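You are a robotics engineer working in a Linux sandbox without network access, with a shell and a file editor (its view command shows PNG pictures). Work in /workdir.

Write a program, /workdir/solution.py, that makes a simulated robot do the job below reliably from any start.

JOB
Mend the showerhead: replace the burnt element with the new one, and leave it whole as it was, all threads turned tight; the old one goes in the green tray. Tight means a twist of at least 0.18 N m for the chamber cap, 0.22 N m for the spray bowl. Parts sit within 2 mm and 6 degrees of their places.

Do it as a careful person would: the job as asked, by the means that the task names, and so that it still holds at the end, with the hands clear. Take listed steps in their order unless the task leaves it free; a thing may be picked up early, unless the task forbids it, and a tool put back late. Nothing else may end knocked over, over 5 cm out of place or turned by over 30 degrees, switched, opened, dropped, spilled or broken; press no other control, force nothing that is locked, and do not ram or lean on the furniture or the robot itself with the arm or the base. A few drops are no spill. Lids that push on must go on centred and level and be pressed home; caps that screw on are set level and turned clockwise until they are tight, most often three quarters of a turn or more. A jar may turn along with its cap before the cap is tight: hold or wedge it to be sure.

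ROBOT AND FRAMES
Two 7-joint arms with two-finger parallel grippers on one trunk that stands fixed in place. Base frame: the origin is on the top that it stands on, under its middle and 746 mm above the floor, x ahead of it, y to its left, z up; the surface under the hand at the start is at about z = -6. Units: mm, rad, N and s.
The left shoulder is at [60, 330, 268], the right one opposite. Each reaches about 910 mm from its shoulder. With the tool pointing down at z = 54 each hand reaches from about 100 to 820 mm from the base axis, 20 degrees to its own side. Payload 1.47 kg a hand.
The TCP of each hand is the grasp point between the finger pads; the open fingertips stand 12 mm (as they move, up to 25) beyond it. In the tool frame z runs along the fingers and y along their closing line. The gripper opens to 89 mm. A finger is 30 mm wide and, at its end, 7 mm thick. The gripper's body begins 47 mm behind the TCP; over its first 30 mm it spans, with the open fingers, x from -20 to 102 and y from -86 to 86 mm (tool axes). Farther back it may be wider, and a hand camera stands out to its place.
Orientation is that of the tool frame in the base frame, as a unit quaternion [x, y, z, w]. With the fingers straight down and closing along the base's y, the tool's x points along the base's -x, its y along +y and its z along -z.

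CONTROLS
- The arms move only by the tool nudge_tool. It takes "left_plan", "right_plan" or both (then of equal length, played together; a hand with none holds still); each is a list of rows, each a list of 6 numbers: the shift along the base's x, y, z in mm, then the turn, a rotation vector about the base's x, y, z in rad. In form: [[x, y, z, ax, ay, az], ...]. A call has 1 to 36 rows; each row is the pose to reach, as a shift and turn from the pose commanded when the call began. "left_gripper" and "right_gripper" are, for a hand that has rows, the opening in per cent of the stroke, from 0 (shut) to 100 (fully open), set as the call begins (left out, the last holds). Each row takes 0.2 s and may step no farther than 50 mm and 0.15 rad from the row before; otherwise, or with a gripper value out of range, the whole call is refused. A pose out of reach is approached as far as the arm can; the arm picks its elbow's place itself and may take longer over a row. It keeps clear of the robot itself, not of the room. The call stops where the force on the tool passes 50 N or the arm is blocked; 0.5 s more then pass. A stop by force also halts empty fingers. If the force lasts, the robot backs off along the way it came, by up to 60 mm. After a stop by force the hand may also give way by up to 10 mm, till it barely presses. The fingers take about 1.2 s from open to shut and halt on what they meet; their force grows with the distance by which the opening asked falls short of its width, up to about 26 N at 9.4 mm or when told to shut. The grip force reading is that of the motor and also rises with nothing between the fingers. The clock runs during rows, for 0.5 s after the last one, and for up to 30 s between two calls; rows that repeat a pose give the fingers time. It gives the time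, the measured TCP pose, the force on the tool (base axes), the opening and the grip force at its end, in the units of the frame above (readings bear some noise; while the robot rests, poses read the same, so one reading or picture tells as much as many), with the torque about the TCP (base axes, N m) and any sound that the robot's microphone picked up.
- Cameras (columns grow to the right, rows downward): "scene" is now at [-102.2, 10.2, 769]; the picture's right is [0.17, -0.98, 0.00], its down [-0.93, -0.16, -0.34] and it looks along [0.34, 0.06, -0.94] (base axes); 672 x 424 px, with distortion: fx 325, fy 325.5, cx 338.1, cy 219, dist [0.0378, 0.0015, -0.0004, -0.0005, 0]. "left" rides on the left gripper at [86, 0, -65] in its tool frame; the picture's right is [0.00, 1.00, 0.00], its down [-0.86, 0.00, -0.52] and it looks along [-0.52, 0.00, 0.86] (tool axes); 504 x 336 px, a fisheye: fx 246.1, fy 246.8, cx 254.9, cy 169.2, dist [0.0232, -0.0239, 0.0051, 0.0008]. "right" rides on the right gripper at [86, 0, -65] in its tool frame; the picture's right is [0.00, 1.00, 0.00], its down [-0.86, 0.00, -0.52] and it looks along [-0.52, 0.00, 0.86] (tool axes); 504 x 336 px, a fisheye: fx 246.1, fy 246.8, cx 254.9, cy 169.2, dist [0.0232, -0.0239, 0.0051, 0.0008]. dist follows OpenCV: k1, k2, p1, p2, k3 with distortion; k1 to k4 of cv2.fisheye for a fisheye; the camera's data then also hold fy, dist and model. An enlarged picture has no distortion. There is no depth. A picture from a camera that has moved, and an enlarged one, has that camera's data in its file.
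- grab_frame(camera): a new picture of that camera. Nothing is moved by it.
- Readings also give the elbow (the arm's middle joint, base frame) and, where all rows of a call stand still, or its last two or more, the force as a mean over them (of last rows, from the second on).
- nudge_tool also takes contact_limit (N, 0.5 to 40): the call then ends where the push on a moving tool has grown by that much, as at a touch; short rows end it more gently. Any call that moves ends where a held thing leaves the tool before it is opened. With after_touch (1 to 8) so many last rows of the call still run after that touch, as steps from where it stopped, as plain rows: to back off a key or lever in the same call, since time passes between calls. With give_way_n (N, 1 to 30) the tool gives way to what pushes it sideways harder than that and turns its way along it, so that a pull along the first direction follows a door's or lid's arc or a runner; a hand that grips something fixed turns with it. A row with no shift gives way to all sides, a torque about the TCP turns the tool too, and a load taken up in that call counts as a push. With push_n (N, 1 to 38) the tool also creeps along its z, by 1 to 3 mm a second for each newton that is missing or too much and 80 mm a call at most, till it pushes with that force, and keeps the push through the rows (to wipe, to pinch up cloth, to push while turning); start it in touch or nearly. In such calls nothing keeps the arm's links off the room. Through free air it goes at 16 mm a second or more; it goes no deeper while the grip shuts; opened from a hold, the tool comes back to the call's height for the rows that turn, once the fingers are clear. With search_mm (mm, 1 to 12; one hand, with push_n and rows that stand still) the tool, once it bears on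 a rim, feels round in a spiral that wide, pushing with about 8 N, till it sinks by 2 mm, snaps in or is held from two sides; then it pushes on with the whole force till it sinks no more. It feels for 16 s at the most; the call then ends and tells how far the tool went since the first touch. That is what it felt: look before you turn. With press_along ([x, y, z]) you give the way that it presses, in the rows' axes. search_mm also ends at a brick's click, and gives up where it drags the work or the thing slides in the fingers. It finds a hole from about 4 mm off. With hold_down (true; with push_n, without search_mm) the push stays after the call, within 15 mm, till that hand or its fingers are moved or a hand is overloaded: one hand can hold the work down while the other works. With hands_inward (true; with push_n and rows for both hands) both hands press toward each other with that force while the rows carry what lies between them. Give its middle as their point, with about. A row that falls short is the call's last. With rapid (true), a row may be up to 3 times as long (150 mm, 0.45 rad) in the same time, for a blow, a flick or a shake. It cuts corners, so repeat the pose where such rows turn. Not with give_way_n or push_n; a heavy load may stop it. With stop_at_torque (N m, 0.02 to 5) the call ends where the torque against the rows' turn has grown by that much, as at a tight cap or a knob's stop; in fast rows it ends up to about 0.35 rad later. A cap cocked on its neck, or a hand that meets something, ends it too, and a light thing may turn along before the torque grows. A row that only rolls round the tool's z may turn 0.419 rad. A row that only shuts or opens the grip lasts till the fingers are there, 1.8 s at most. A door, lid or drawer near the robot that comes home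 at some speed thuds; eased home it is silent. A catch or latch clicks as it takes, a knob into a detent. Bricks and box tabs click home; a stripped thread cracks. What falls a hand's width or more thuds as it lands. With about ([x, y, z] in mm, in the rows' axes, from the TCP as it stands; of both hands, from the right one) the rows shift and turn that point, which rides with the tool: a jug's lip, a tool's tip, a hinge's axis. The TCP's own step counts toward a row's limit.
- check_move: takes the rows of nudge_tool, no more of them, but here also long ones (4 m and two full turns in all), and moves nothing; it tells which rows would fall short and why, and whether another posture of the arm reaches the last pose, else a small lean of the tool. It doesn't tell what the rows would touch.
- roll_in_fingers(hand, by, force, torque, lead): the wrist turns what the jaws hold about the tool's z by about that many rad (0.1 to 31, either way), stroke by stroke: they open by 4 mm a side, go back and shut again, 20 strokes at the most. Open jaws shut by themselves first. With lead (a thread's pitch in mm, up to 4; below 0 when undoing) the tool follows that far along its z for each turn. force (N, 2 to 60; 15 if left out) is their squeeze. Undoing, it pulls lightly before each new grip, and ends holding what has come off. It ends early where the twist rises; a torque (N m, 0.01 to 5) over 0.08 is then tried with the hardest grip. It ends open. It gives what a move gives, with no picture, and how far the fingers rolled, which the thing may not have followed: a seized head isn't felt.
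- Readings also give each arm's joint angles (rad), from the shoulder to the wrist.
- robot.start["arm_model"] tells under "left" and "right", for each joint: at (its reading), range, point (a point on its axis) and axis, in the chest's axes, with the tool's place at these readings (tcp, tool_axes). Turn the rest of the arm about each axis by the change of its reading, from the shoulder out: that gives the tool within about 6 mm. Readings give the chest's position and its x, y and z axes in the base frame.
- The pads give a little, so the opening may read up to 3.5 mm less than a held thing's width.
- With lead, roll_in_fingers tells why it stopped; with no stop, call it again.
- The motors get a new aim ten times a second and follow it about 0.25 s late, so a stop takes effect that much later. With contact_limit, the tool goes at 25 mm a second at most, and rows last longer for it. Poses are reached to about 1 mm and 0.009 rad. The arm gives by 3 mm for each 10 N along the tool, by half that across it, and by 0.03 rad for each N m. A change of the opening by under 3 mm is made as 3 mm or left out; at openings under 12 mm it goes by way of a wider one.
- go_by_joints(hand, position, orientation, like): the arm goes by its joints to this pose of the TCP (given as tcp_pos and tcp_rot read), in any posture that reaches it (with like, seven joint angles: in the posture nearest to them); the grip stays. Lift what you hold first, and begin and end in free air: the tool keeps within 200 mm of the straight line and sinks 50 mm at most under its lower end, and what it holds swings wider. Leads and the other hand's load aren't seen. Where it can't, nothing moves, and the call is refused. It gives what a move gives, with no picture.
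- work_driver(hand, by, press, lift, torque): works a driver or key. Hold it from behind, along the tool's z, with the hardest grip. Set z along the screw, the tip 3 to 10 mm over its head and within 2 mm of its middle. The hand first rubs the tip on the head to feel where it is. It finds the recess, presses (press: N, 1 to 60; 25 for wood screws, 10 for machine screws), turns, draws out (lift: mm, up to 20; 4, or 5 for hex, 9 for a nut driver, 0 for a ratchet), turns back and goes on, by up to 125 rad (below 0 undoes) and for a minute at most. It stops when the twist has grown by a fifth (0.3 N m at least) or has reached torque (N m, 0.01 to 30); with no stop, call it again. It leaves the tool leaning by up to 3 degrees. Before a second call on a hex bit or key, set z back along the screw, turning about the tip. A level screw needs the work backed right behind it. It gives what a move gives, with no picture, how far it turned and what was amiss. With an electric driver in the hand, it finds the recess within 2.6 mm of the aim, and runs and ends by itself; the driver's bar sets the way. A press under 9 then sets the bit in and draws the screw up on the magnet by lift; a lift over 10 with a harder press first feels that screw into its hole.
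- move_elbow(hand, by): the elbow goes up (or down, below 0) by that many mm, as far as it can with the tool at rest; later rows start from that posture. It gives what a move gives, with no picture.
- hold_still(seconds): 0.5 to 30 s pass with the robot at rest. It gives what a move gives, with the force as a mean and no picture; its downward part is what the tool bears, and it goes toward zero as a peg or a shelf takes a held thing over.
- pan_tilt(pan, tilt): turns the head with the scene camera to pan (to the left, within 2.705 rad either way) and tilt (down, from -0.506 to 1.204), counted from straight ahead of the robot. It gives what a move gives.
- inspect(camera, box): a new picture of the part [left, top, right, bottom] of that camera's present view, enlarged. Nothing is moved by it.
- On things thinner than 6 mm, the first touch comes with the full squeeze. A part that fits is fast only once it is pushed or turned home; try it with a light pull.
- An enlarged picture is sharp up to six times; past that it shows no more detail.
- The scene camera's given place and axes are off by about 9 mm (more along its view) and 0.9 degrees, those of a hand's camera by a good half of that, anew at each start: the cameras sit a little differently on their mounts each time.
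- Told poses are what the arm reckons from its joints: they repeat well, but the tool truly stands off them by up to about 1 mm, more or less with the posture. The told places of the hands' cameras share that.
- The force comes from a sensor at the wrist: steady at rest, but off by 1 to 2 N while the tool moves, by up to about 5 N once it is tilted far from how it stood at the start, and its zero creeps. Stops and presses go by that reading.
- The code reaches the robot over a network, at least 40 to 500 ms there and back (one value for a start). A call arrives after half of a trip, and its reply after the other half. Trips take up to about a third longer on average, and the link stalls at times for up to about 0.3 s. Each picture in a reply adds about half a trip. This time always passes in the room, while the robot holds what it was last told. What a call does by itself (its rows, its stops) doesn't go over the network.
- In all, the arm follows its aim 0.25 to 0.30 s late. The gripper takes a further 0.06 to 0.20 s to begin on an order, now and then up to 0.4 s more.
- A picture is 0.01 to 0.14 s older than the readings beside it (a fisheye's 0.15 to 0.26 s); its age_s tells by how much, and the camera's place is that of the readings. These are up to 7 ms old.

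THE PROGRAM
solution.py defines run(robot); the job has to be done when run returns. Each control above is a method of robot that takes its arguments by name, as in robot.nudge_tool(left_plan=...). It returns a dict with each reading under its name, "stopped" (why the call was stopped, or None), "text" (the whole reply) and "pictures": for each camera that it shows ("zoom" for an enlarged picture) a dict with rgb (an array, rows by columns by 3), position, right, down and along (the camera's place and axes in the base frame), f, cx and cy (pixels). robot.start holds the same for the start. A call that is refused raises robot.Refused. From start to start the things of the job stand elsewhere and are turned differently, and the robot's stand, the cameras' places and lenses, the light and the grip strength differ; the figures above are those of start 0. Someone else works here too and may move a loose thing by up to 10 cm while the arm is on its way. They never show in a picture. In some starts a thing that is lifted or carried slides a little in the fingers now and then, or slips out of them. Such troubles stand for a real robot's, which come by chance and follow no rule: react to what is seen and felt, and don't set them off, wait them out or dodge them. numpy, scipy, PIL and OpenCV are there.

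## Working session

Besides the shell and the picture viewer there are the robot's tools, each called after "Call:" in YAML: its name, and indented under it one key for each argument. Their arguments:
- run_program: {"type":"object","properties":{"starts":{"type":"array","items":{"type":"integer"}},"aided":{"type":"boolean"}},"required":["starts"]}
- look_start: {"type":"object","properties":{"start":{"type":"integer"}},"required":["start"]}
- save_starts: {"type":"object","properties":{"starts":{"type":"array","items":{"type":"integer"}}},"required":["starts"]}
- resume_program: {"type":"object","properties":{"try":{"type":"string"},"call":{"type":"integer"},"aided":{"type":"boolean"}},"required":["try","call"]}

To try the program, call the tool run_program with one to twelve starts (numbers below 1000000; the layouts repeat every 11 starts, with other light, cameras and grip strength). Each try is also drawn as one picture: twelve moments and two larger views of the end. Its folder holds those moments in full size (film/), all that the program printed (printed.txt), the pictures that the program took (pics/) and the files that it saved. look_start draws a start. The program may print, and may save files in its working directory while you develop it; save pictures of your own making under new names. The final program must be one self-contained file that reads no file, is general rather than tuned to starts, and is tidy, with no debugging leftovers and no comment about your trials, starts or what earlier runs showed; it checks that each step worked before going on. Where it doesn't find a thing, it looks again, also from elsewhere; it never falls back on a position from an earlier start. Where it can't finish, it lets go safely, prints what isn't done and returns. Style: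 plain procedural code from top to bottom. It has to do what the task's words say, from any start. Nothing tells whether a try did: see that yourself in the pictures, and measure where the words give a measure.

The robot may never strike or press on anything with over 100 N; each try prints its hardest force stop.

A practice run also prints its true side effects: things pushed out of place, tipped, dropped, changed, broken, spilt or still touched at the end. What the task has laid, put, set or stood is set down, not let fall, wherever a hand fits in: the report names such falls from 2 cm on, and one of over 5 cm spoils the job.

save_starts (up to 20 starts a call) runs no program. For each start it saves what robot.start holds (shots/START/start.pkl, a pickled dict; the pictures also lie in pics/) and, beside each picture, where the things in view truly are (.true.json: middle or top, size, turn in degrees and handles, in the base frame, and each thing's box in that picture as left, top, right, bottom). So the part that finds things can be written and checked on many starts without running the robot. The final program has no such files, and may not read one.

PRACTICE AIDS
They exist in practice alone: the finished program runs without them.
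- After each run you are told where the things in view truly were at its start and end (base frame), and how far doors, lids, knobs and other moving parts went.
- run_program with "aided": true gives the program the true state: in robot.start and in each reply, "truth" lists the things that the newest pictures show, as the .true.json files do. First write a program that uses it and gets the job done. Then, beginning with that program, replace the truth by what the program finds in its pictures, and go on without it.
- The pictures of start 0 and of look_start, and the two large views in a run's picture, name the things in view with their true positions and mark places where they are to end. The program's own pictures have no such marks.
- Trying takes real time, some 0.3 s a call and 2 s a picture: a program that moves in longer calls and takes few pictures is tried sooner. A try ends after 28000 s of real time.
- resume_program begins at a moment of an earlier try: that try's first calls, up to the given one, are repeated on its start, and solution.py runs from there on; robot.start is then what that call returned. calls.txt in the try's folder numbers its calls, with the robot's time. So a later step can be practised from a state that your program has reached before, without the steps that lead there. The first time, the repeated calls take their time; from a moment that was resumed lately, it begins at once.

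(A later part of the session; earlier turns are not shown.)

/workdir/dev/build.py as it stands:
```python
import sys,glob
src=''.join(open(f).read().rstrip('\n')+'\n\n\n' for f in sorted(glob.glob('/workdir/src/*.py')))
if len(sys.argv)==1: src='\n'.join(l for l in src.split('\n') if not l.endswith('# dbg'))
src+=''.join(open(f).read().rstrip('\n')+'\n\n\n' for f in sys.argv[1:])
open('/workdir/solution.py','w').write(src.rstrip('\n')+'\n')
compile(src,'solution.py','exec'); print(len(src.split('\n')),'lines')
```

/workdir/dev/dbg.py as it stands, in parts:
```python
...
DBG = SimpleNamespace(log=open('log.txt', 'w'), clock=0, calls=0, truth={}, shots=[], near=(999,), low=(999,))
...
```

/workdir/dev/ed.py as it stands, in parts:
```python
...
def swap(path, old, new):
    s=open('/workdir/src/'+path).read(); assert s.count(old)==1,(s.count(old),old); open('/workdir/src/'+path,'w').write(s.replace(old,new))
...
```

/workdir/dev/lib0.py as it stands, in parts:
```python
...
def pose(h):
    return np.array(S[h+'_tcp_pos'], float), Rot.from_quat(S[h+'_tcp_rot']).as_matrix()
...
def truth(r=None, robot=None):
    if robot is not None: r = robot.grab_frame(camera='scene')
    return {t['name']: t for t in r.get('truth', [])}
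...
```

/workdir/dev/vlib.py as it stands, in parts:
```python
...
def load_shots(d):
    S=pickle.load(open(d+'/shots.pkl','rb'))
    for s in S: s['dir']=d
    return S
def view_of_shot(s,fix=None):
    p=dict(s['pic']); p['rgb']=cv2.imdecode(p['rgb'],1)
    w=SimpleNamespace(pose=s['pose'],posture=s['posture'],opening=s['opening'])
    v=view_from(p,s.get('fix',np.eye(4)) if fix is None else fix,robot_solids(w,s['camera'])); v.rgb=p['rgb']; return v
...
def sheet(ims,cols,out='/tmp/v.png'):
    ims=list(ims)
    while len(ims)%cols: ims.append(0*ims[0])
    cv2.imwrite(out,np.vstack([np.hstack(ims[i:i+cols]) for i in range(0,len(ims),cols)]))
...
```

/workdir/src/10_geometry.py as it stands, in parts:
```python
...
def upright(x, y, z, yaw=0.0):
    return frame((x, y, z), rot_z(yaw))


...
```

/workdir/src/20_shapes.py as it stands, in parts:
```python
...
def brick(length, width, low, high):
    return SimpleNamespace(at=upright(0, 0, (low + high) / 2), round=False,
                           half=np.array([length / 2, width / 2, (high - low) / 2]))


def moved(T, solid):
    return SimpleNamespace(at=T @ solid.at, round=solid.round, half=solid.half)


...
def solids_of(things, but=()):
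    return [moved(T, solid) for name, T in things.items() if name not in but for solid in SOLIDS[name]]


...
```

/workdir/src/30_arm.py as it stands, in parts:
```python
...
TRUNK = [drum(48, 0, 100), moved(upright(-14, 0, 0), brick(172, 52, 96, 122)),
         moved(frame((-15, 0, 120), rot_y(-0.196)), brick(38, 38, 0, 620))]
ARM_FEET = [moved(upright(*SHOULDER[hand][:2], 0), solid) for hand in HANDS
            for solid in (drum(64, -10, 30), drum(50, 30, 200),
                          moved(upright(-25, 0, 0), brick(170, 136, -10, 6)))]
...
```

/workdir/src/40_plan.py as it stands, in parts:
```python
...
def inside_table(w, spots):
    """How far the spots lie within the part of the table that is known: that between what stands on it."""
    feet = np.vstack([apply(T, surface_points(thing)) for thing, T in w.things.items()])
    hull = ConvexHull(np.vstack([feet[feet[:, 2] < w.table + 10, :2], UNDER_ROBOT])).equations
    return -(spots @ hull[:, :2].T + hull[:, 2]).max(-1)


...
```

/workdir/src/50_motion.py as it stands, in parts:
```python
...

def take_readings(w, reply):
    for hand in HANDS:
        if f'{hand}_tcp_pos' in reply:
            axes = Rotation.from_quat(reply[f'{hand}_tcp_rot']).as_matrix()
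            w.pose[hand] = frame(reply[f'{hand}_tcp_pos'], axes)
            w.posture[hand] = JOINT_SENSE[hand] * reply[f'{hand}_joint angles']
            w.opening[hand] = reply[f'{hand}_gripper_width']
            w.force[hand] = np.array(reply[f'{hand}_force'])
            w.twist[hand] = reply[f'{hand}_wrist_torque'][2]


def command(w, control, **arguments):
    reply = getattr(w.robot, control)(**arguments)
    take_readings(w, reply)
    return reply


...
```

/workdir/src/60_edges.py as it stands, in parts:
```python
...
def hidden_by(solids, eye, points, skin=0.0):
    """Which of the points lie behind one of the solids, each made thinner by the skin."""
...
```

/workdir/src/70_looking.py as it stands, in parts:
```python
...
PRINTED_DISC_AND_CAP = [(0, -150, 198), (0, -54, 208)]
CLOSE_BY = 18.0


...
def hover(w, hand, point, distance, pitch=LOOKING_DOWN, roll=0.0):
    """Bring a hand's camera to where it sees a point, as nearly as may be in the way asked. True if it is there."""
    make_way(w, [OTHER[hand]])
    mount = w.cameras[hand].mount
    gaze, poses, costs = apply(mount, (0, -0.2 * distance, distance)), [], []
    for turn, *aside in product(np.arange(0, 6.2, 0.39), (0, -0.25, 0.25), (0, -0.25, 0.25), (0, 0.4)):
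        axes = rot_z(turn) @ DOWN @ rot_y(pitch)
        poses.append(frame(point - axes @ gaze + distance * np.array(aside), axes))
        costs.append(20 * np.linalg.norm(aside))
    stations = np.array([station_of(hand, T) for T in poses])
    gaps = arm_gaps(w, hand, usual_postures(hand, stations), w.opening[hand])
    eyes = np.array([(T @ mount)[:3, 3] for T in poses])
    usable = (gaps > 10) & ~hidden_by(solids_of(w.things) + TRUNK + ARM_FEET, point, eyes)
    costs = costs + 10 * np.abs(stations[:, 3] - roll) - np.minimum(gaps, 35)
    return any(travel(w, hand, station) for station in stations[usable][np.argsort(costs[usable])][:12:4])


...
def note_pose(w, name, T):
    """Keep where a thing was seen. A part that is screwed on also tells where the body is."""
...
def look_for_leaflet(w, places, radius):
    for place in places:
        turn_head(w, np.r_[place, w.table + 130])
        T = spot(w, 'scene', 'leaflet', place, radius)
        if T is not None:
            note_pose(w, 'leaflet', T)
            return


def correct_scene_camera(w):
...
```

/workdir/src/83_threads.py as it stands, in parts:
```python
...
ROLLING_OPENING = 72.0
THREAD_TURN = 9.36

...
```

```bash
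cd /workdir && cat src/86_* src/90_*; cat dev/dbg.py dev/lg.sh dev/ed.py
```

```text
# ---------------------------------------------------------------- the showerhead as a whole

def shift_showerhead(w, goal):
    """Slide the closed showerhead by its rib to another pose, or as near to it as the arms can."""
    for _ in range(5):
        step = step_between(w.things['body'], goal)
        ways = {hand: plan_shift(w, hand, goal, 4) for hand in HANDS}
        hand = max(HANDS, key=lambda hand: ways[hand].merit - w.cameras[hand].doubt)
        if len(ways[hand].stations) < 2 or (np.linalg.norm(step[:2]) < 8 and abs(step[5]) < 0.06):
            return
        if calibrate(w, hand) and grip(w, hand, 'bowl', plan_shift(w, hand, goal, 4)):
            start = w.pose[hand]
            way = [pose_at(hand, above(station, 0.5)) for station in plan_shift(w, hand, goal, 4).stations]
            while way and not (is_at(w, hand, way[0]) and within_reach(w, hand, way + [raised(way[-1], LOOK_HEIGHT)])):
                way.pop()
            play(w, hand, way, contact_limit=8)
            log(w, 'shifted', len(way), w.force[hand], w.twist[hand])  # dbg
            move_showerhead(w, w.pose[hand] @ np.linalg.inv(start))
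            set_fingers(w, hand, PARTS['bowl'].width + FINGER_PLAY)
            move_straight(w, hand, raised(w.pose[hand], LOOK_HEIGHT), 12)
            look_closely(w, hand, 'bowl')
        rest(w, hand)


def release_pipe(w):
    hand, w.holder = w.holder, None
    if hand:
        set_fingers(w, hand, HOLD_OPENING)
        move_straight(w, hand, w.pose[hand] @ frame((0, 0, -50)), 10)
        rest(w, hand)


def hold_pipe(w):
    """Grip the pipe with the hand that doesn't work. True if it holds."""
    hand, hold = OTHER[w.site.worker], w.site.hold
    T = hold_pose(w.things['body'], *hold.lean)
    rest(w, w.site.worker)
    set_fingers(w, hand, HOLD_OPENING)
    before = nearest_posture(hand, T @ frame((0, 0, -50)), hold.posture)
    if before is None or not take_posture(w, hand, before):
        rest(w, hand)
        return False
    w.holder = hand
    if move_straight(w, hand, T, 5, contact_limit=6):
        settle(w, hand, T)
        if shut_on(w, hand, 22):
            log(w, 'hold', w.opening[hand], w.force[hand], w.posture[hand], hold.posture)  # dbg
            return True
    release_pipe(w)
    return False


def take_hold(w):
    """See to it that the showerhead stands where both arms have room, and is held there."""
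    if w.holder and apart(w.things['body'], w.site.body) < 10:
        return
    release_pipe(w)
    for attempt in range(6):
        make_way(w, HANDS)
        site = plan_site(w, 10 if attempt else 4)
        require(site is not None, 'there is no room to hold and turn the showerhead')
        log(w, 'site', site.worker, step_between(w.things['body'], site.body), site.hold.gap)  # dbg
        w.site = site
        if site.away:
            shift_showerhead(w, site.body)
        elif calibrate(w, site.worker) and hold_pipe(w):
            return
        elif 'bowl' in w.mounted:
            locate_showerhead(w)
        else:
            find(w, 'body')
    raise RuntimeError('the showerhead can not be held by its pipe')
# ---------------------------------------------------------------- the job

def hand_for(w, name):
    """The hand that is to take a part. The pipe is let go only if the working hand has no room."""
    if (name in w.mounted and name in TIGHT_TWIST) or plan_grip(w, w.site.worker, name).gap > 3:
        return w.site.worker
    rest(w, w.site.worker)
    release_pipe(w)
    gaps = {hand: plan_grip(w, hand, name).gap for hand in HANDS}
    hand = max(HANDS, key=lambda hand: min(gaps[hand], 10) + 2 * (hand == w.site.worker))
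    require(gaps[hand] > 0, f'neither hand has room to take the {name}')
    require(calibrate(w, hand), f'the {hand} camera can not be calibrated')
    return hand


def fetch(w, hand, name):
    """Take a part into the hand from wherever it is. True if the hand has it."""
    screwed_on = name in w.mounted and name in TIGHT_TWIST
    if not pick(w, hand, name, turning_grip(w, hand, name) if screwed_on else plan_grip(w, hand, name)):
        return False
    if screwed_on:
        unscrew(w, hand)
    return lift(w, hand)


def move_part(w, name, deliver):
    """Fetch a part and deliver it, starting over from where things stand till that has worked."""
    for _ in range(12):
        if not w.load:
            if name in w.lost:
                find(w, name, w.site.worker)
            hand = hand_for(w, name)
            if name in TIGHT_TWIST and hand == w.site.worker:
                take_hold(w)
                hand = w.site.worker
            make_way(w, [OTHER[hand]])
            if not fetch(w, hand, name):
                continue
        if name in TIGHT_TWIST and hand != w.site.worker:
            lay_aside(w, hand)
        elif deliver(w, hand):
            return
    raise RuntimeError(f'the {name} could not be brought to its place')


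def set_down_loads(w):
    """Free the hands: a part that is still on the body stays there, any other is stood on the table."""
    for hand, load in list(w.load.items()):
        if load.name in w.mounted:
            let_go(w, hand)
        else:
            lay_aside(w, hand)


def withdraw(w):
    set_down_loads(w)
    make_way(w, HANDS)
    release_pipe(w)


def run(robot):
    w = SimpleNamespace(robot=robot, pose={}, posture={}, opening={}, force={}, twist={}, unloaded={}, cameras={},
                        things={}, mounted=['old element', 'cap', 'disc', 'bowl'], lost={}, load={}, unknown=[],
                        table=-5.0, holder=None, barred=[], seat_yaw={})
    take_readings(w, robot.start)
    note_cameras(w, robot.start['pictures'])
    w.aim = dict(w.pose)
    steps = [('take off the spray bowl', 'bowl', lay_aside),
             ('take off the baffle disc', 'disc', lay_aside),
             ('take off the chamber cap', 'cap', lay_aside),
             ('lay the burnt element in the tray', 'old element', put_in_tray),
             ('plug in the new element', 'new element', mount),
             ('screw the chamber cap tight', 'cap', mount),
             ('put back the baffle disc', 'disc', mount),
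             ('screw the spray bowl tight', 'bowl', mount)]
    try:
        survey(w)
        home = w.things['body']
        w.seat_yaw['bowl'] = yaw_of(w.things['bowl']) - yaw_of(home) + THREAD_TURN
        take_hold(w)
        while steps:
            move_part(w, *steps[0][1:])
            del steps[0]
        withdraw(w)
        shift_showerhead(w, home)
    except (RuntimeError, robot.Refused) as trouble:
        print(f'Stopped: {trouble}.')
        try:
            withdraw(w)
        except (RuntimeError, robot.Refused) as trouble:
            print(f'The hands are not clear: {trouble}.')
    except Exception:  # dbg
        crashed()  # dbg
    print('Not done: ' + ', '.join(step[0] for step in steps) + '.' if steps else 'The showerhead is mended.')
    report(w)  # dbg
import pickle, time, sys
np.set_printoptions(precision=2, suppress=True, linewidth=250)
DBG = SimpleNamespace(log=open('log.txt', 'w'), clock=0, calls=0, truth={}, shots=[], near=(999,), low=(999,))
def log(w, *a):
    print(f'{DBG.calls:3d} {DBG.clock:6.1f}', *[round(float(x), 2) if isinstance(x, (float, np.floating)) else x for x in a], file=DBG.log, flush=True)
NAMES = {'showerhead body': 'body', 'spray bowl': 'bowl', 'chamber cap': 'cap', 'baffle disc': 'disc', 'burnt element': 'old element', 'new element': 'new element', 'tray': 'tray', 'small wooden block': 'block', 'showerhead leaflet': 'leaflet'}
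def true_pose(t):
    n = NAMES[t['name']]; c = np.array(t['centre'], float); y = np.radians(t['yaw']); z = t['foot_top_z'][0]
    if n == 'body':
        d = y+np.pi; return upright(c[0]-38.5*np.cos(d), c[1]-38.5*np.sin(d), z, wrap(d))
    return upright(c[0], c[1], z, wrap(y+(np.pi/2 if n in ('bowl', 'old element', 'new element', 'leaflet') else 0)))
def note_truth(r):
    DBG.now = {NAMES[t['name']]: t for t in r.get('truth', []) if t['name'] in NAMES}
    for t in r.get('truth', []):
        if t['name'] == 'green tray' and 'top' in t: DBG.now['tray'] = dict(name='tray', centre=t['top'], yaw=t['yaw'], tilt=0, foot_top_z=[t['top'][2]-4, t['top'][2]+24])
    DBG.truth.update(DBG.now)
_command = command
def command(w, control, **arguments):
    if not DBG.calls: note_truth(w.robot.start)
    DBG.calls += 1
    r = _command(w, control, **arguments)
    DBG.clock = r.get('clock', DBG.clock)
    if control in ('nudge_tool', 'go_by_joints') and 'leaflet' in w.things:
        for h in HANDS:
            c, rad = present_balls(w, h); g = (distance_to(solids_of({'leaflet': w.things['leaflet']}), c)-rad)[0]
            DBG.near = min(DBG.near, (round(g.min()), int(g.argmin()), DBG.calls)); DBG.low = min(DBG.low, (round((c[0, :13, 2]-rad[:13]).min()), DBG.calls))
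    if r.get('pictures'):
        note_truth(r)
    if control == 'inspect':
        c = dict(r['pictures']['zoom']); c['rgb'] = cv2.imencode('.png', c['rgb'])[1]
        fr = sys._getframe(2); tag = fr.f_code.co_name+' '+str(fr.f_locals.get('name', ''))
        DBG.shots.append(dict(tag=tag, by=sys._getframe(3).f_code.co_name, near=fr.f_locals.get('near'), radius=fr.f_locals.get('radius'), table=w.table, camera=arguments['camera'], pic=c, fix=w.cameras[arguments['camera']].fix, doubt=w.cameras[arguments['camera']].doubt, pose=dict(w.pose), posture=dict(w.posture), opening=dict(w.opening), truth=dict(DBG.truth), call=DBG.calls, mounted=list(w.mounted), things=dict(w.things), load={h: vars(l).copy() for h, l in w.load.items()}))
    ex = [l for l in r['text'].split('\n') if not l.startswith(('left_', 'right_', 'clock', 'chest', 'head', 'stops so far')) and 'joints allow' not in l]
    if ex and control not in ('inspect', 'grab_frame') and 'every row is in reach' not in r['text']: log(w, '     >', control, ' | '.join(ex).replace("the force on the tool changed by as much as was asked; the commanded pose now lies on the row's line, as far along as the tool got", 'touch')[:300])
    return r
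def report(w):
    command(w, 'grab_frame', camera='scene')
    for n, t in DBG.truth.items(): log(w, n, t['centre'], t['yaw'], t['tilt'], t['foot_top_z'])
    pickle.dump(DBG.shots, open('shots.pkl', 'wb'))
    T = DBG.truth
    if 'body' in T:
        b = true_pose(T['body'])
        print('END', *[f"{n[:4]}{(np.array(T[n]['centre'])-b[:3,3]).round().astype(int)}t{T[n]['tilt']}" for n in ('new element', 'bowl') if n in T], 'old t', T.get('old element', {}).get('tilt'), DBG.near, DBG.low, 'cpu', round(time.process_time()))
def log_seen(w, name, before, T):
    e = ''
    if name in DBG.truth:
        d = step_between(true_pose(DBG.truth[name]), T); e = ('err', d[:3], round(float(np.degrees(wrap(yaw_of(T)-yaw_of(true_pose(DBG.truth[name])), 2*np.pi/SYMMETRY.get(name, 2)))), 1), 'tilt', DBG.truth[name]['tilt'])
    log(w, 'SEEN', name, step_between(before, T)[:3], *e)
    if apart(before, T) > 30: print('MOVED', name, step_between(before, T)[:2].round(), DBG.clock)
def log_held(w, hand, seen):
    l = w.load[hand]; e = ''
    if l.name in DBG.now:
        t = DBG.now[l.name]; H = max(s.at[2, 3]+s.half[2] for s in SOLIDS[l.name])
        d = (np.array(t['centre'])-apply(w.pose[hand] @ l.in_tool, (0, 0, H/2))) @ w.pose[hand][:3, :3]; e = ('true', d, t['tilt'])
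        if np.linalg.norm(d) > 3.5 or t['tilt'] > 2: print('SLID', l.name, d, t['tilt'], DBG.clock)
        if seen is not None: e = ((apply(seen, (0, 0, H/2))-apply(w.pose[hand] @ l.in_tool, (0, 0, H/2))) @ w.pose[hand][:3, :3], np.degrees(tilt_of(seen)))+e
    log(w, 'HELD', l.name, *e)
def crashed():
    import traceback
    t = traceback.extract_tb(sys.exc_info()[2])
    print('CRASH', repr(sys.exc_info()[1])[:150], ' < '.join(f'{f.name}:{f.lineno}' for f in t[::-1][:6]))
def log_slip(w, hand):
    l = w.load[hand]; T = load_pose(w, hand)
    command(w, 'hold_still', seconds=1); command(w, 'grab_frame', camera=hand); t = DBG.now.get(l.name, {})
    print('SLIP at', T[:3, 3].round(), 'now', t.get('centre'), 'tilt', t.get('tilt'), DBG.clock)
#!/bin/bash
# usage: lg.sh start pattern
d=$(ls -d /workdir/runs/*_start$1 | tail -1); grep -E "$2" $d/log.txt | cut -c1-${3:-150}
import re
def swap(path, old, new):
    s=open('/workdir/src/'+path).read(); assert s.count(old)==1,(s.count(old),old); open('/workdir/src/'+path,'w').write(s.replace(old,new))
def func(path, name, new):
    s=open('/workdir/src/'+path).read(); m=re.search(r'^def '+name+r'\(.*?(?=^\n\n\S|\Z)',s,re.S|re.M); assert m,name
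    new=new.strip('\n'); rest=s[m.end():]
    open('/workdir/src/'+path,'w').write(s[:m.start()]+(new+'\n'+rest if new else rest.lstrip('\n')))
```

```bash
cd /workdir && python3 dev/build.py && grep -c dbg solution.py; ls -d runs/030*; dev/lg.sh 33 'SEEN new|travel|swing|>|site|hold|set down|NO ROUTE' 170 | head -120
```

```text
1828 lines
0
runs/030_start32
runs/030_start33
runs/030_start34
runs/030_start35
runs/030_start36
runs/030_start37
runs/030_start40
 15   29.6 travel right 30 [153.    -5.53 281.86  -0.12   0.35] True
 18   34.2 swing right False [153.    -5.53 281.86  -0.12   0.35]
 21   38.3 travel right 7 [161.76  22.08 324.5   -0.12   0.2 ] True
 24   44.5 swing right False [159.28  65.65 250.26  -2.15   0.  ]
 27   50.2 travel right 14 [116.7   29.4  232.85  -1.02   0.4 ] True
 30   55.8 travel right 15 [174.94  68.8  251.11   0.27  -0.3 ] True
 33   61.9 travel right 17 [193.87  49.6  250.26   1.89   0.  ] True
 36   69.1 travel right 22 [153.38  -3.99 299.63  -0.12   0.35] True
 51   97.2 travel right 38 [  84.13 -201.61  275.26   -0.22    0.35] True
 62  119.4 travel right 29 [265.03  21.84 213.43   0.13   0.35] True
 64  119.4 SEEN new element [0. 0. 0.] err [ 0.11 -1.14 -0.64] 0.3 tilt 0
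 71  136.0 travel right 24 [ 254.64 -146.88  163.47    0.03    0.35] True
 75  141.2 site right [0. 0. 0. 0. 0. 0.] 24.74
 80  151.2 hold 20.8 [ 0.3  0.7 -0.2] [-0.09 -0.26 -0.37  3.01 -1.02  0.81 -0.99] [-0.1  -0.26 -0.36  3.01 -1.02  0.81 -1.  ]
 84  160.0 travel right 26 [176.1   51.88 201.46  -1.48   0.  ] True
 88  166.5 swing right False [176.1   51.88 201.46  -1.48   0.  ]
104  201.2      > nudge_tool stopped in row 4 (right hand): touch
112  220.7      > nudge_tool stopped in row 4 (right hand): touch
125  254.4 travel right 24 [ 310.98 -247.56  166.46    0.08    0.  ] True
130  265.3      > nudge_tool stopped in row 12 (right hand): touch
130  265.3 set down True -0.44 [ 0.1 -0.4 -0.1]
136  276.1 travel right 14 [175.98  52.44 178.96   0.09   0.  ] True
145  292.3 travel right 13 [280.65  -7.82  94.     1.     0.  ] True
151  304.0      > nudge_tool stopped in row 10 (right hand): touch
151  304.0 set down True 0.92 [-0.3 -0.4  0.5]
159  319.1 swing right False [175.98  52.44 146.46  -2.66   0.  ]
174  354.0      > nudge_tool stopped in row 5 (right hand): touch
186  381.8 NO ROUTE right [ 70.74 127.68 104.46   0.02   0.  ]
192  392.6 swing right True [ 70.74 127.68 104.46   0.02   0.  ]
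198  403.3      > nudge_tool stopped in row 9 (right hand): touch
198  403.3 set down True 1.9 [-0.1  0.1  0.4]
202  409.8 NO ROUTE right [175.74  52.68 153.96  -1.48   0.  ]
203  412.7 swing right False [175.74  52.68 153.96  -1.48   0.  ]
215  439.6 travel right 46 [  70.09 -139.62   96.39   -1.72    1.2 ] True
218  447.9      > nudge_tool stopped in row 12 (right hand): touch
223  457.6 swing right False [ 139.43 -146.76  257.04    0.01    0.35]
230  468.5 swing right False [287.11  77.86 126.96  -2.19   0.  ]
232  468.5 SEEN new element [0.22 0.3  0.27] err [ 0.33 -0.84 -1.26] 0.2 tilt 0
243  486.5 travel right 3 [287.33  78.16 126.96  -2.19   0.  ] True
255  508.3 travel right 23 [264.66  21.97 381.21   0.13   0.35] True
267  530.8 travel right 23 [264.66  21.97 381.21   0.13   0.35] True
273  542.4 travel left 18 [245.02 120.96 381.26   0.02   0.35] True
305  600.9 travel right 52 [ -6.77 -60.23 513.21   0.14   0.35] True
308  606.0 swing right False [ -6.77 -60.23 513.21   0.14   0.35]
320  641.8 travel left 94 [-89.78 133.81 381.26   0.23   0.35] True
324  648.3 swing left False [-89.78 133.81 381.26   0.23   0.35]
335  668.0 travel right 12 [ 226.74 -322.88  381.21   -0.04    0.35] True
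341  681.6 travel left 30 [ 264.47 -266.17  381.26    0.03    0.35] True
345  692.5 travel left 35 [232.43 453.51 381.26  -0.23   0.35] True
351  704.2 swing left False [232.43 453.51 381.26  -0.23   0.35]
357  717.9 travel right 32 [264.66 339.47 381.21  -0.1    0.35] True
363  728.8 swing right False [264.66 339.47 381.21  -0.1    0.35]
366  735.4 travel right 17 [631.69  54.16 381.21  -0.2    0.35] True
368  738.4      > go_by_joints stopped (right hand): the force on the tool passed its limit at 73 N (the readings are from after the stop); the commanded pose is now the 
370  743.6 travel right 19 [ 310. -500.  400.    0.    0.] True
372  748.8 travel left 18 [631.93 101.66 381.26  -0.05   0.35] True
378  763.4 travel right 30 [ -56.53 -381.54  381.21   -0.05    0.35] True
384  772.9 swing right False [ -56.53 -381.54  381.21   -0.05    0.35]
394  797.5 travel left 47 [-152.84 -196.57  513.26   -0.43    0.35] True
399  812.9 travel left 48 [310. 500. 400.   0.   0.] True
402  821.2 travel left 28 [-69.45 436.3  381.26  -0.11   0.35] True
408  831.5 swing left False [-69.45 436.3  381.26  -0.11   0.35]
415  844.7 travel right 14 [ 626.74 -322.88  381.21   -0.01    0.35] True
420  853.3 travel left 13 [632.43 453.51 381.26   0.18   0.35] True
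```

Call:
run_program:
  starts: [41,46]

```text
start 41: the program ran to its end; ended at 877 s after 480 calls; force stops 0; side effects: none; picture: runs/031_start41/film.png
truly, at the start (base frame, mm): showerhead body middle [104.0, 179.0, 23.0], turned -88.0 degrees; new element middle [193.0, 37.0, 23.0], turned 49.0 degrees; spray bowl middle [106.0, 140.0, 81.0], turned -88.0 degrees; green tray top [85.0, -127.0, -4.0], turned -86.0 degrees; showerhead leaflet middle [385.0, 37.0, 124.0], turned -85.0 degrees; small wooden block middle [213.0, -81.0, -1.0], turned -84.0 degrees; tray middle [85.0, -127.0, 6.0], turned -86.0 degrees
truly, at the end (base frame, mm): showerhead body middle [120.0, 179.0, 23.0], turned -100.0 degrees; new element middle [113.0, 141.0, 50.0], turned 79.0 degrees; spray bowl middle [113.0, 141.0, 82.0], turned -98.0 degrees; burnt element middle [82.0, -128.0, 10.0], turned 94.0 degrees; green tray top [85.0, -129.0, -4.0], turned -86.0 degrees
The showerhead is mended.

start 46: the program ran to its end; ended at 871 s after 525 calls; force stops 0; side effects: none; picture: runs/031_start46/film.png
truly, at the start (base frame, mm): showerhead body middle [137.0, 131.0, 30.0], turned -102.0 degrees; new element middle [341.0, -84.0, 30.0], turned 23.0 degrees; spray bowl middle [129.0, 94.0, 88.0], turned -102.0 degrees; green tray top [60.0, -163.0, 3.0], turned -120.0 degrees; showerhead leaflet middle [439.0, 200.0, 131.0], turned -97.0 degrees; small wooden block middle [233.0, -58.0, 6.0], turned -92.0 degrees
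truly, at the end (base frame, mm): showerhead body middle [135.0, 133.0, 30.0], turned -102.0 degrees; new element middle [127.0, 95.0, 57.0], turned 78.0 degrees; spray bowl middle [127.0, 95.0, 88.0], turned -104.0 degrees; burnt element middle [52.0, -159.0, 17.0], turned 100.0 degrees; green tray top [57.0, -158.0, 3.0], turned -123.0 degrees
The showerhead is mended.
```

```bash
cd /workdir && cp solution.py dev/good_031.py; awk '$1>=223 && $1<=256' runs/030_start33/log.txt | cut -c1-200; sed -n 228,250p runs/030_start33/calls.txt | cut -c1-150; cat dev/vlib.py dev/v8.py
```

```text
223  457.6 swing right False [ 139.43 -146.76  257.04    0.01    0.35]
224  457.6 best fit tray [0.94 0.74 0.57 0.53]
224  457.6 SEEN tray [-0.17  7.76  0.31] err [ 0.09 -0.33 -1.23] -0.7 tilt 0
225  457.6 in tray 0.17 [np.int64(1064), np.int64(1092), np.int64(1124)]
230  468.5 swing right False [287.11  77.86 126.96  -2.19   0.  ]
232  468.5 best fit new element [0.75 0.73 0.6  0.49]
232  468.5 SEEN new element [0.22 0.3  0.27] err [ 0.33 -0.84 -1.26] 0.2 tilt 0
232  468.5    settle 0 [  0.53   0.26 -14.44   0.     0.    -0.37]
233  471.0    settle 1 [-0.17  0.96 -0.64  0.06 -0.28  0.52]
234  472.2    settle 2 [-0.47 -0.24 -0.54  0.17 -0.11 -0.37]
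235  474.9    settle 0 [ 0.03 -0.34 -0.04  0.17 -0.11 -0.37]
236  476.7    settle 0 [ 0.43 -0.44 -0.64  0.17 -0.11 -0.37]
239  481.6 GRIP FAILED right 32.0 [ 0.1  0.  -0.2]
243  486.5 travel right 3 [287.33  78.16 126.96  -2.19   0.  ] True
244  486.5 best fit new element [0.22 0.2  0.16 0.13]
245  486.5 spot right new element [287.33  78.16] 120 [0.23 0.22 0.2  0.19]
251  498.9 spot scene new element [287.33  78.16] 210 [0.36 0.28 0.25 0.23]
252  498.9 best fit new element [0.36 0.34 0.09 0.07]
255  508.3 travel right 23 [264.66  21.97 381.21   0.13   0.35] True
256  508.3 spot right new element [287.33  78.16] 210 [0.42 0.34 0.31 0.13]
228 464.1 s go_by_joints
229 466.7 s go_by_joints
230 468.5 s go_by_joints
231 468.9 s check_move
232 469.3 s inspect
233 471.0 s nudge_tool
234 472.2 s nudge_tool
235 474.9 s nudge_tool
236 476.7 s nudge_tool
237 478.2 s nudge_tool
238 479.9 s nudge_tool
239 481.6 s nudge_tool
240 483.3 s nudge_tool
241 484.5 s nudge_tool
242 484.9 s check_move
243 486.5 s nudge_tool
244 487.0 s inspect
245 487.8 s inspect
246 490.2 s go_by_joints
247 492.7 s go_by_joints
248 494.4 s go_by_joints
249 496.9 s go_by_joints
250 498.9 s go_by_joints
import pickle,glob,time,sys
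for f in sorted(glob.glob('/workdir/src/*.py')): exec(open(f).read())
np.set_printoptions(precision=2, suppress=True, linewidth=200)
exec(open('/workdir/dev/dbg.py').read().split('def note_truth')[0].replace("open('log.txt', 'w')","sys.stdout"))
def load_shots(d):
    S=pickle.load(open(d+'/shots.pkl','rb'))
    for s in S: s['dir']=d
    return S
def view_of_shot(s,fix=None):
    p=dict(s['pic']); p['rgb']=cv2.imdecode(p['rgb'],1)
    w=SimpleNamespace(pose=s['pose'],posture=s['posture'],opening=s['opening'])
    v=view_from(p,s.get('fix',np.eye(4)) if fix is None else fix,robot_solids(w,s['camera'])); v.rgb=p['rgb']; return v
def draw(v,model,T,solids=(),size=400,crop=True,text='',im=None,col=(0,255,0)):
    pts,n=outline(v,model,T); seen=in_sight(v,pts,solids); px=project(v,pts)
    if crop:
        c=(px.min(0)+px.max(0))/2; h=(px.max(0)-px.min(0)).max()*0.62
    else: h=max(v.rgb.shape)/2; c=np.array([h,h])
    k=size/2/h; M=np.array([[k,0,size/2-k*c[0]],[0,k,size/2-k*c[1]]])
    if im is None:
        im=cv2.warpAffine(v.rgb[...,::-1].copy(),M,(size,size),flags=cv2.INTER_CUBIC); im=(255*(im/max(np.percentile(im,99.5),1)).clip(0,1)**0.8).astype(np.uint8)
    q=px*k+M[:,2]
    for p,m,s in zip(q,n,seen):
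        t=np.array([-m[1],m[0]])*2
        cv2.line(im,tuple(((p-t)*16).astype(int).tolist()),tuple(((p+t)*16).astype(int).tolist()),col if s else (0,0,255),1,cv2.LINE_AA,4)
    cv2.putText(im,text,(3,14),0,0.45,(0,255,255),1); return im
def sheet(ims,cols,out='/tmp/v.png'):
    ims=list(ims)
    while len(ims)%cols: ims.append(0*ims[0])
    cv2.imwrite(out,np.vstack([np.hstack(ims[i:i+cols]) for i in range(0,len(ims),cols)]))
def offline_fix(S,hand):
    V=[]
    for s in S:
        if s['tag']=='spot bowl' and s['camera']==hand and s['doubt']>1 and s['radius']<=30:
            v=view_of_shot(s,np.eye(4)); T=true_pose(s['truth']['bowl']); m=model_of({'bowl':np.eye(4)})
            pl=T[:3,3]+np.array(list(product(np.arange(-20,21,1.2),np.arange(-20,21,1.2),[0])))
            F=best_fit(v,'bowl',search(v,m,pl,1.2,[yaw_of(T)])[:3],np.array([10,10,12,.03,.03,.1]),4)
            if F is not None: V.append((v.pose,np.linalg.inv(v.pose)@F))
    if len(V)<4: return None
    tb=true_table(S)
    def mis(x):
        rows=[np.r_[b[:3,3]-x[6:9],b[:2,2],wrap(yaw_of(b)-x[9],np.pi)] for b in [t@from_step(x[:6])@s for t,s in V[-5:]]]
        return np.r_[np.ravel(rows/np.repeat([.4,.004],3)),x[:6]/np.repeat([5,.008],3),(x[8]-tb-44.7)/.2]
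    return from_step(least_squares(mis,np.r_[np.zeros(6),T[:3,3],yaw_of(T)]).x[:6])
def true_table(S):
    t=S[3]['truth']; return (t['body']['foot_top_z'][0]+t['bowl']['centre'][2]-89.4+t['bowl']['foot_top_z'][1]-133.8)/3
def world_of(s):
    return SimpleNamespace(pose=s['pose'],posture=s['posture'],opening=s['opening'],things=dict(s['things']),mounted=s['mounted'],table=s['table'],load={h:SimpleNamespace(**l) for h,l in s['load'].items()},cameras={s['camera']:SimpleNamespace(doubt=s['doubt'])})
exec(open('/workdir/dev/vlib.py').read())
ims=[]
for a in sys.argv[2:]:
    d,cs=a.split(':'); S=load_shots(sorted(glob.glob(f'/workdir/runs/*_start{d}'))[-1] if '_' not in d else '/workdir/runs/'+d)
    for c in cs.split(','):
        s=[s for s in S if s['call']==int(c)][0]; name=sys.argv[1]
        v=view_of_shot(s); m=model_of({name:np.eye(4)})
        T=true_pose(s['truth'][name])
        ims.append(draw(v,m,T,size=256,text=f"{d}:{c} {s['camera']}",col=(255,0,0)) if 0 else None)
        pts,n=outline(v,m,T); px=project(v,pts); c0=px.mean(0); h=np.ptp(px,axis=0).max()*1.0+10; k=160/h
        ims[-1]=cv2.warpAffine(v.rgb[...,::-1].copy(),np.array([[k,0,160-k*c0[0]],[0,k,160-k*c0[1]]]),(320,320),flags=cv2.INTER_CUBIC)
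        cv2.putText(ims[-1],f"{d}:{c} {s['camera']}",(3,14),0,0.45,(0,255,255),1)
sheet(ims,4)
```

View /workdir/runs/030_start33/film.png

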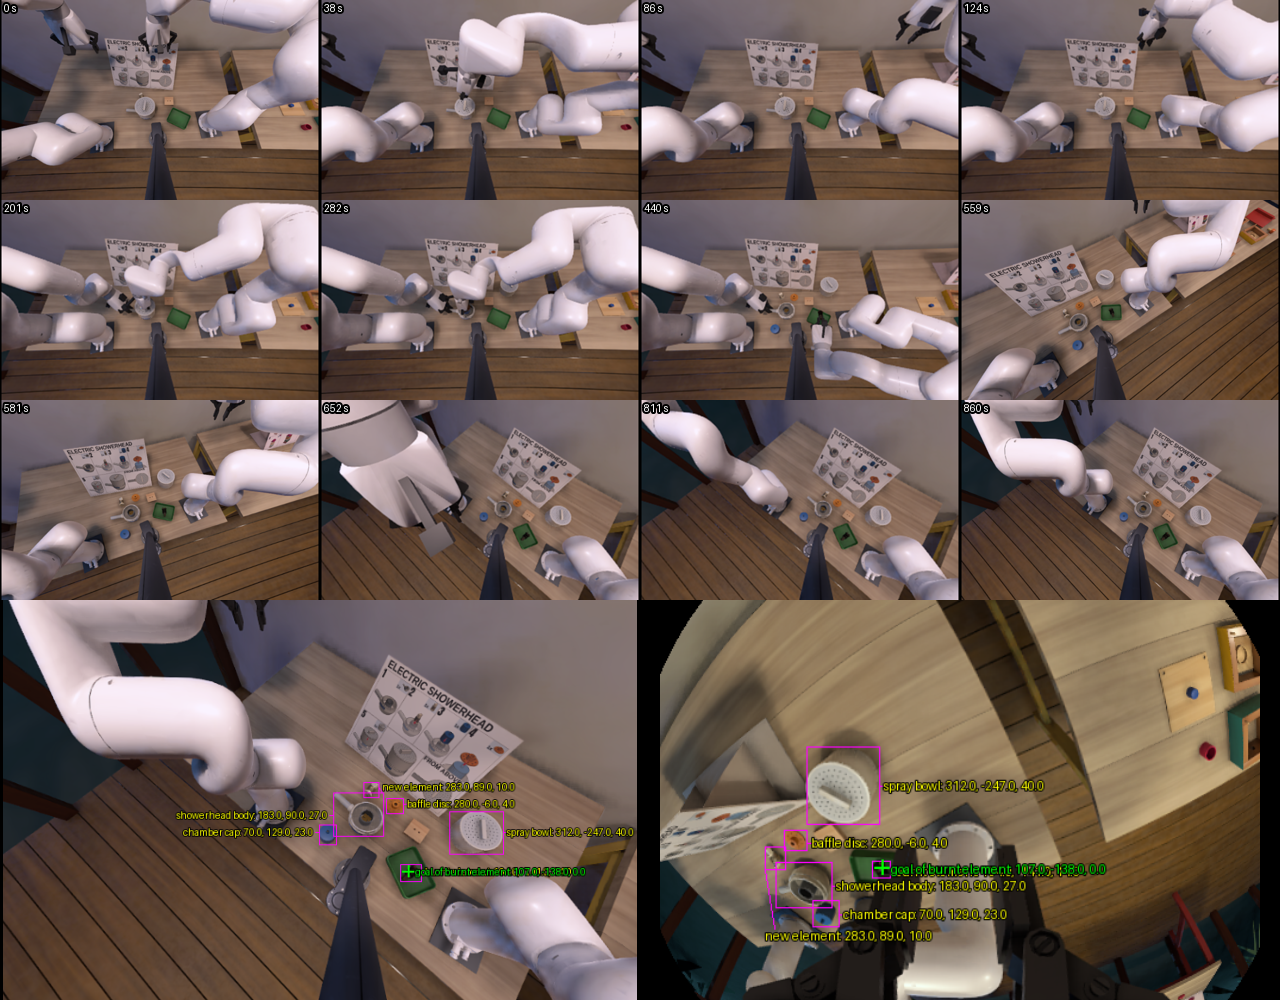

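```bash
cd /workdir && cat > /tmp/a.py <<'E'
exec(open('/workdir/dev/vlib.py').read())
S=load_shots('/workdir/runs/030_start33')
ims=[]
for s in S:
    if s['call'] in (64,232,244,245,256,273,274):
        print(s['call'], s['truth']['new element'], s['table'])
        v=view_of_shot(s); im=cv2.resize(v.rgb[...,::-1].copy(),(400,300)); cv2.putText(im,str(s['call']),(3,14),0,0.5,(0,255,255),1); ims.append(im)
sheet(ims,3)
E
python3 /tmp/a.py; ls runs/030_start33; cat runs/030_start33/printed.txt
```

```text
64 {'name': 'new element', 'centre': [287.0, 79.0, 27.0], 'size': [32.0, 32.0, 62.0], 'yaw': -155.0, 'tilt': 0, 'foot_top_z': [-4.0, 58.0]} -5.538593803093256
232 {'name': 'new element', 'centre': [287.0, 79.0, 27.0], 'size': [32.0, 32.0, 62.0], 'yaw': -155.0, 'tilt': 0, 'foot_top_z': [-4.0, 58.0]} -5.538593803093256
244 {'name': 'new element', 'centre': [283.0, 89.0, 10.0], 'size': [32.0, 32.0, 62.0], 'yaw': 74.0, 'tilt': 95, 'foot_top_z': [-14.0, 34.0]} -5.538593803093256
245 {'name': 'new element', 'centre': [283.0, 89.0, 10.0], 'size': [32.0, 32.0, 62.0], 'yaw': 74.0, 'tilt': 95, 'foot_top_z': [-14.0, 34.0]} -5.538593803093256
256 {'name': 'new element', 'centre': [283.0, 89.0, 10.0], 'size': [32.0, 32.0, 62.0], 'yaw': 74.0, 'tilt': 95, 'foot_top_z': [-14.0, 34.0]} -5.538593803093256
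274 {'name': 'new element', 'centre': [283.0, 89.0, 10.0], 'size': [32.0, 32.0, 62.0], 'yaw': 74.0, 'tilt': 95, 'foot_top_z': [-14.0, 34.0]} -5.538593803093256
calls.txt
film
film.png
log.txt
pics
printed.txt
shots.pkl
solution.py
Stopped: the new element is nowhere to be seen.
Not done: plug in the new element, screw the chamber cap tight, put back the baffle disc, screw the spray bowl tight.
END new [108  37  14]t95 bowl[ 137 -299   44]t0 old t 95 (26, 21, 130) (176, 51) cpu 54
```

View /tmp/v.png

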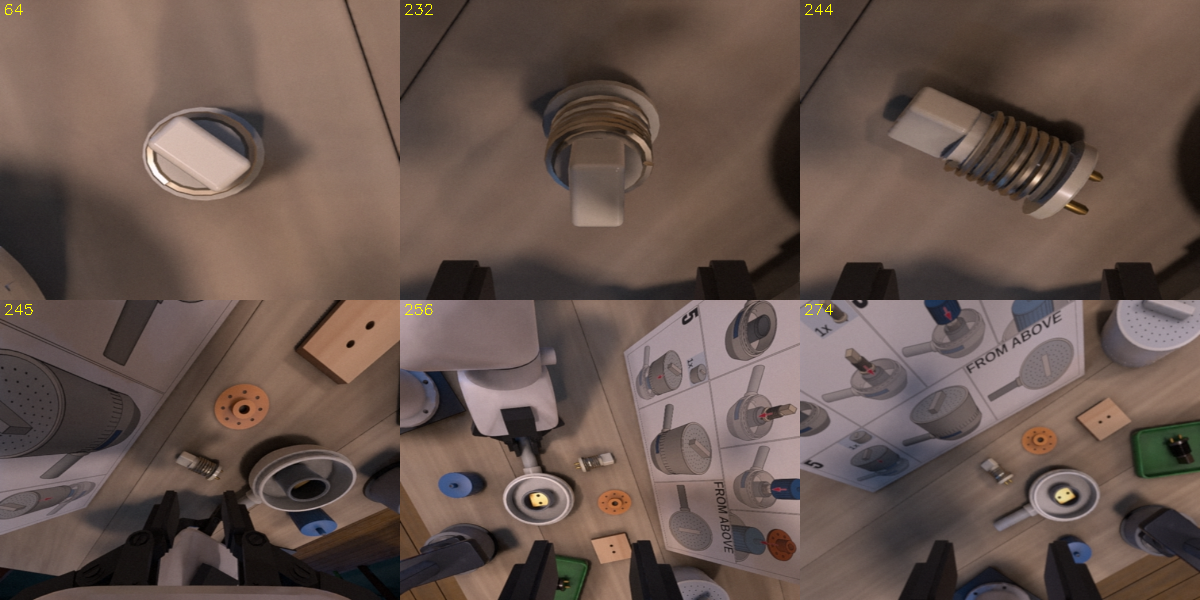

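```bash
cd /workdir && cat > /tmp/e.py <<'E'
exec(open('/workdir/dev/ed.py').read())
swap('50_motion.py', """    take_readings(w, reply)
    return reply
""", """    take_readings(w, reply)
    if 'passed its limit' in str(reply.get('stopped')):
        w.aim = dict(w.pose)
        raise RuntimeError('an arm ran into something unseen')
    return reply
""")
swap('70_looking.py', """    usable = (gaps > 10) & ~hidden_by(solids_of(w.things) + TRUNK + ARM_FEET, point, eyes)
""", """    usable = (gaps > 10) & (inside_table(w, eyes[:, :2]) > -200)
    usable &= ~hidden_by(solids_of(w.things) + TRUNK + ARM_FEET, point, eyes)
""")
swap('70_looking.py', """            note_pose(w, 'leaflet', T)
            return
""", """            note_pose(w, 'leaflet', T)
            w.unknown = [moved(w.things['leaflet'], BEHIND_LEAFLET)]
            return
""")
swap('70_looking.py', """CLOSE_BY = 18.0
""", """BEHIND_LEAFLET = moved(upright(400, 0, 0), brick(500, 1000, -100, 1200))
CLOSE_BY = 18.0
""")
swap('83_threads.py', 'THREAD_TURN = 9.36', 'THREAD_TURN = 9.33')
E
python3 /tmp/e.py; cat >> dev/dbg.py <<'E'
_nudge = nudge
def nudge(w, hand, rows, opening=None, **options):
    r = _nudge(w, hand, rows, opening, **options)
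    f = sys._getframe(1)
    while f is not None and f.f_code.co_name != 'grip': f = f.f_back
    if f is not None and f.f_locals['name'] == 'new element' and 'station' in f.f_locals:
        old = DBG.truth.get('new element'); command(w, 'grab_frame', camera=hand); t = DBG.truth.get('new element')
        if old and (np.linalg.norm(np.subtract(t['centre'], old['centre'])) > 3 or abs(t['tilt']-old['tilt']) > 3): print('CHANGED in', sys._getframe(1).f_code.co_name, DBG.calls, w.pose[hand][2, 3], w.opening[hand], old['centre'], t['centre'], t['tilt'])
    return r
E
grep -h "stopped" runs/030_start40/log.txt | cut -c1-200 | sort | uniq | tail -5; python3 dev/build.py dev/dbg.py
```

```text
615 1158.4      > go_by_joints stopped (left hand): the force on the tool passed its limit at 67 N (the readings are from after the stop); the commanded pose is now the measured one
617 1160.3      > nudge_tool stopped in row 4 (left hand): the force on the tool passed its limit at 99 N (the readings are from after the stop); the commanded pose is now the measured one
620 1163.7      > nudge_tool stopped in row 4 (left hand): the force on the tool passed its limit at 72 N (the readings are from after the stop); the commanded pose is now the measured one
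622 1166.1      > go_by_joints stopped (left hand): the force on the tool passed its limit at 62 N (the readings are from after the stop); the commanded pose is now the measured one
624 1168.0      > nudge_tool stopped in row 4 (left hand): the force on the tool passed its limit at 88 N (the readings are from after the stop); the commanded pose is now the measured one
1940 lines
```

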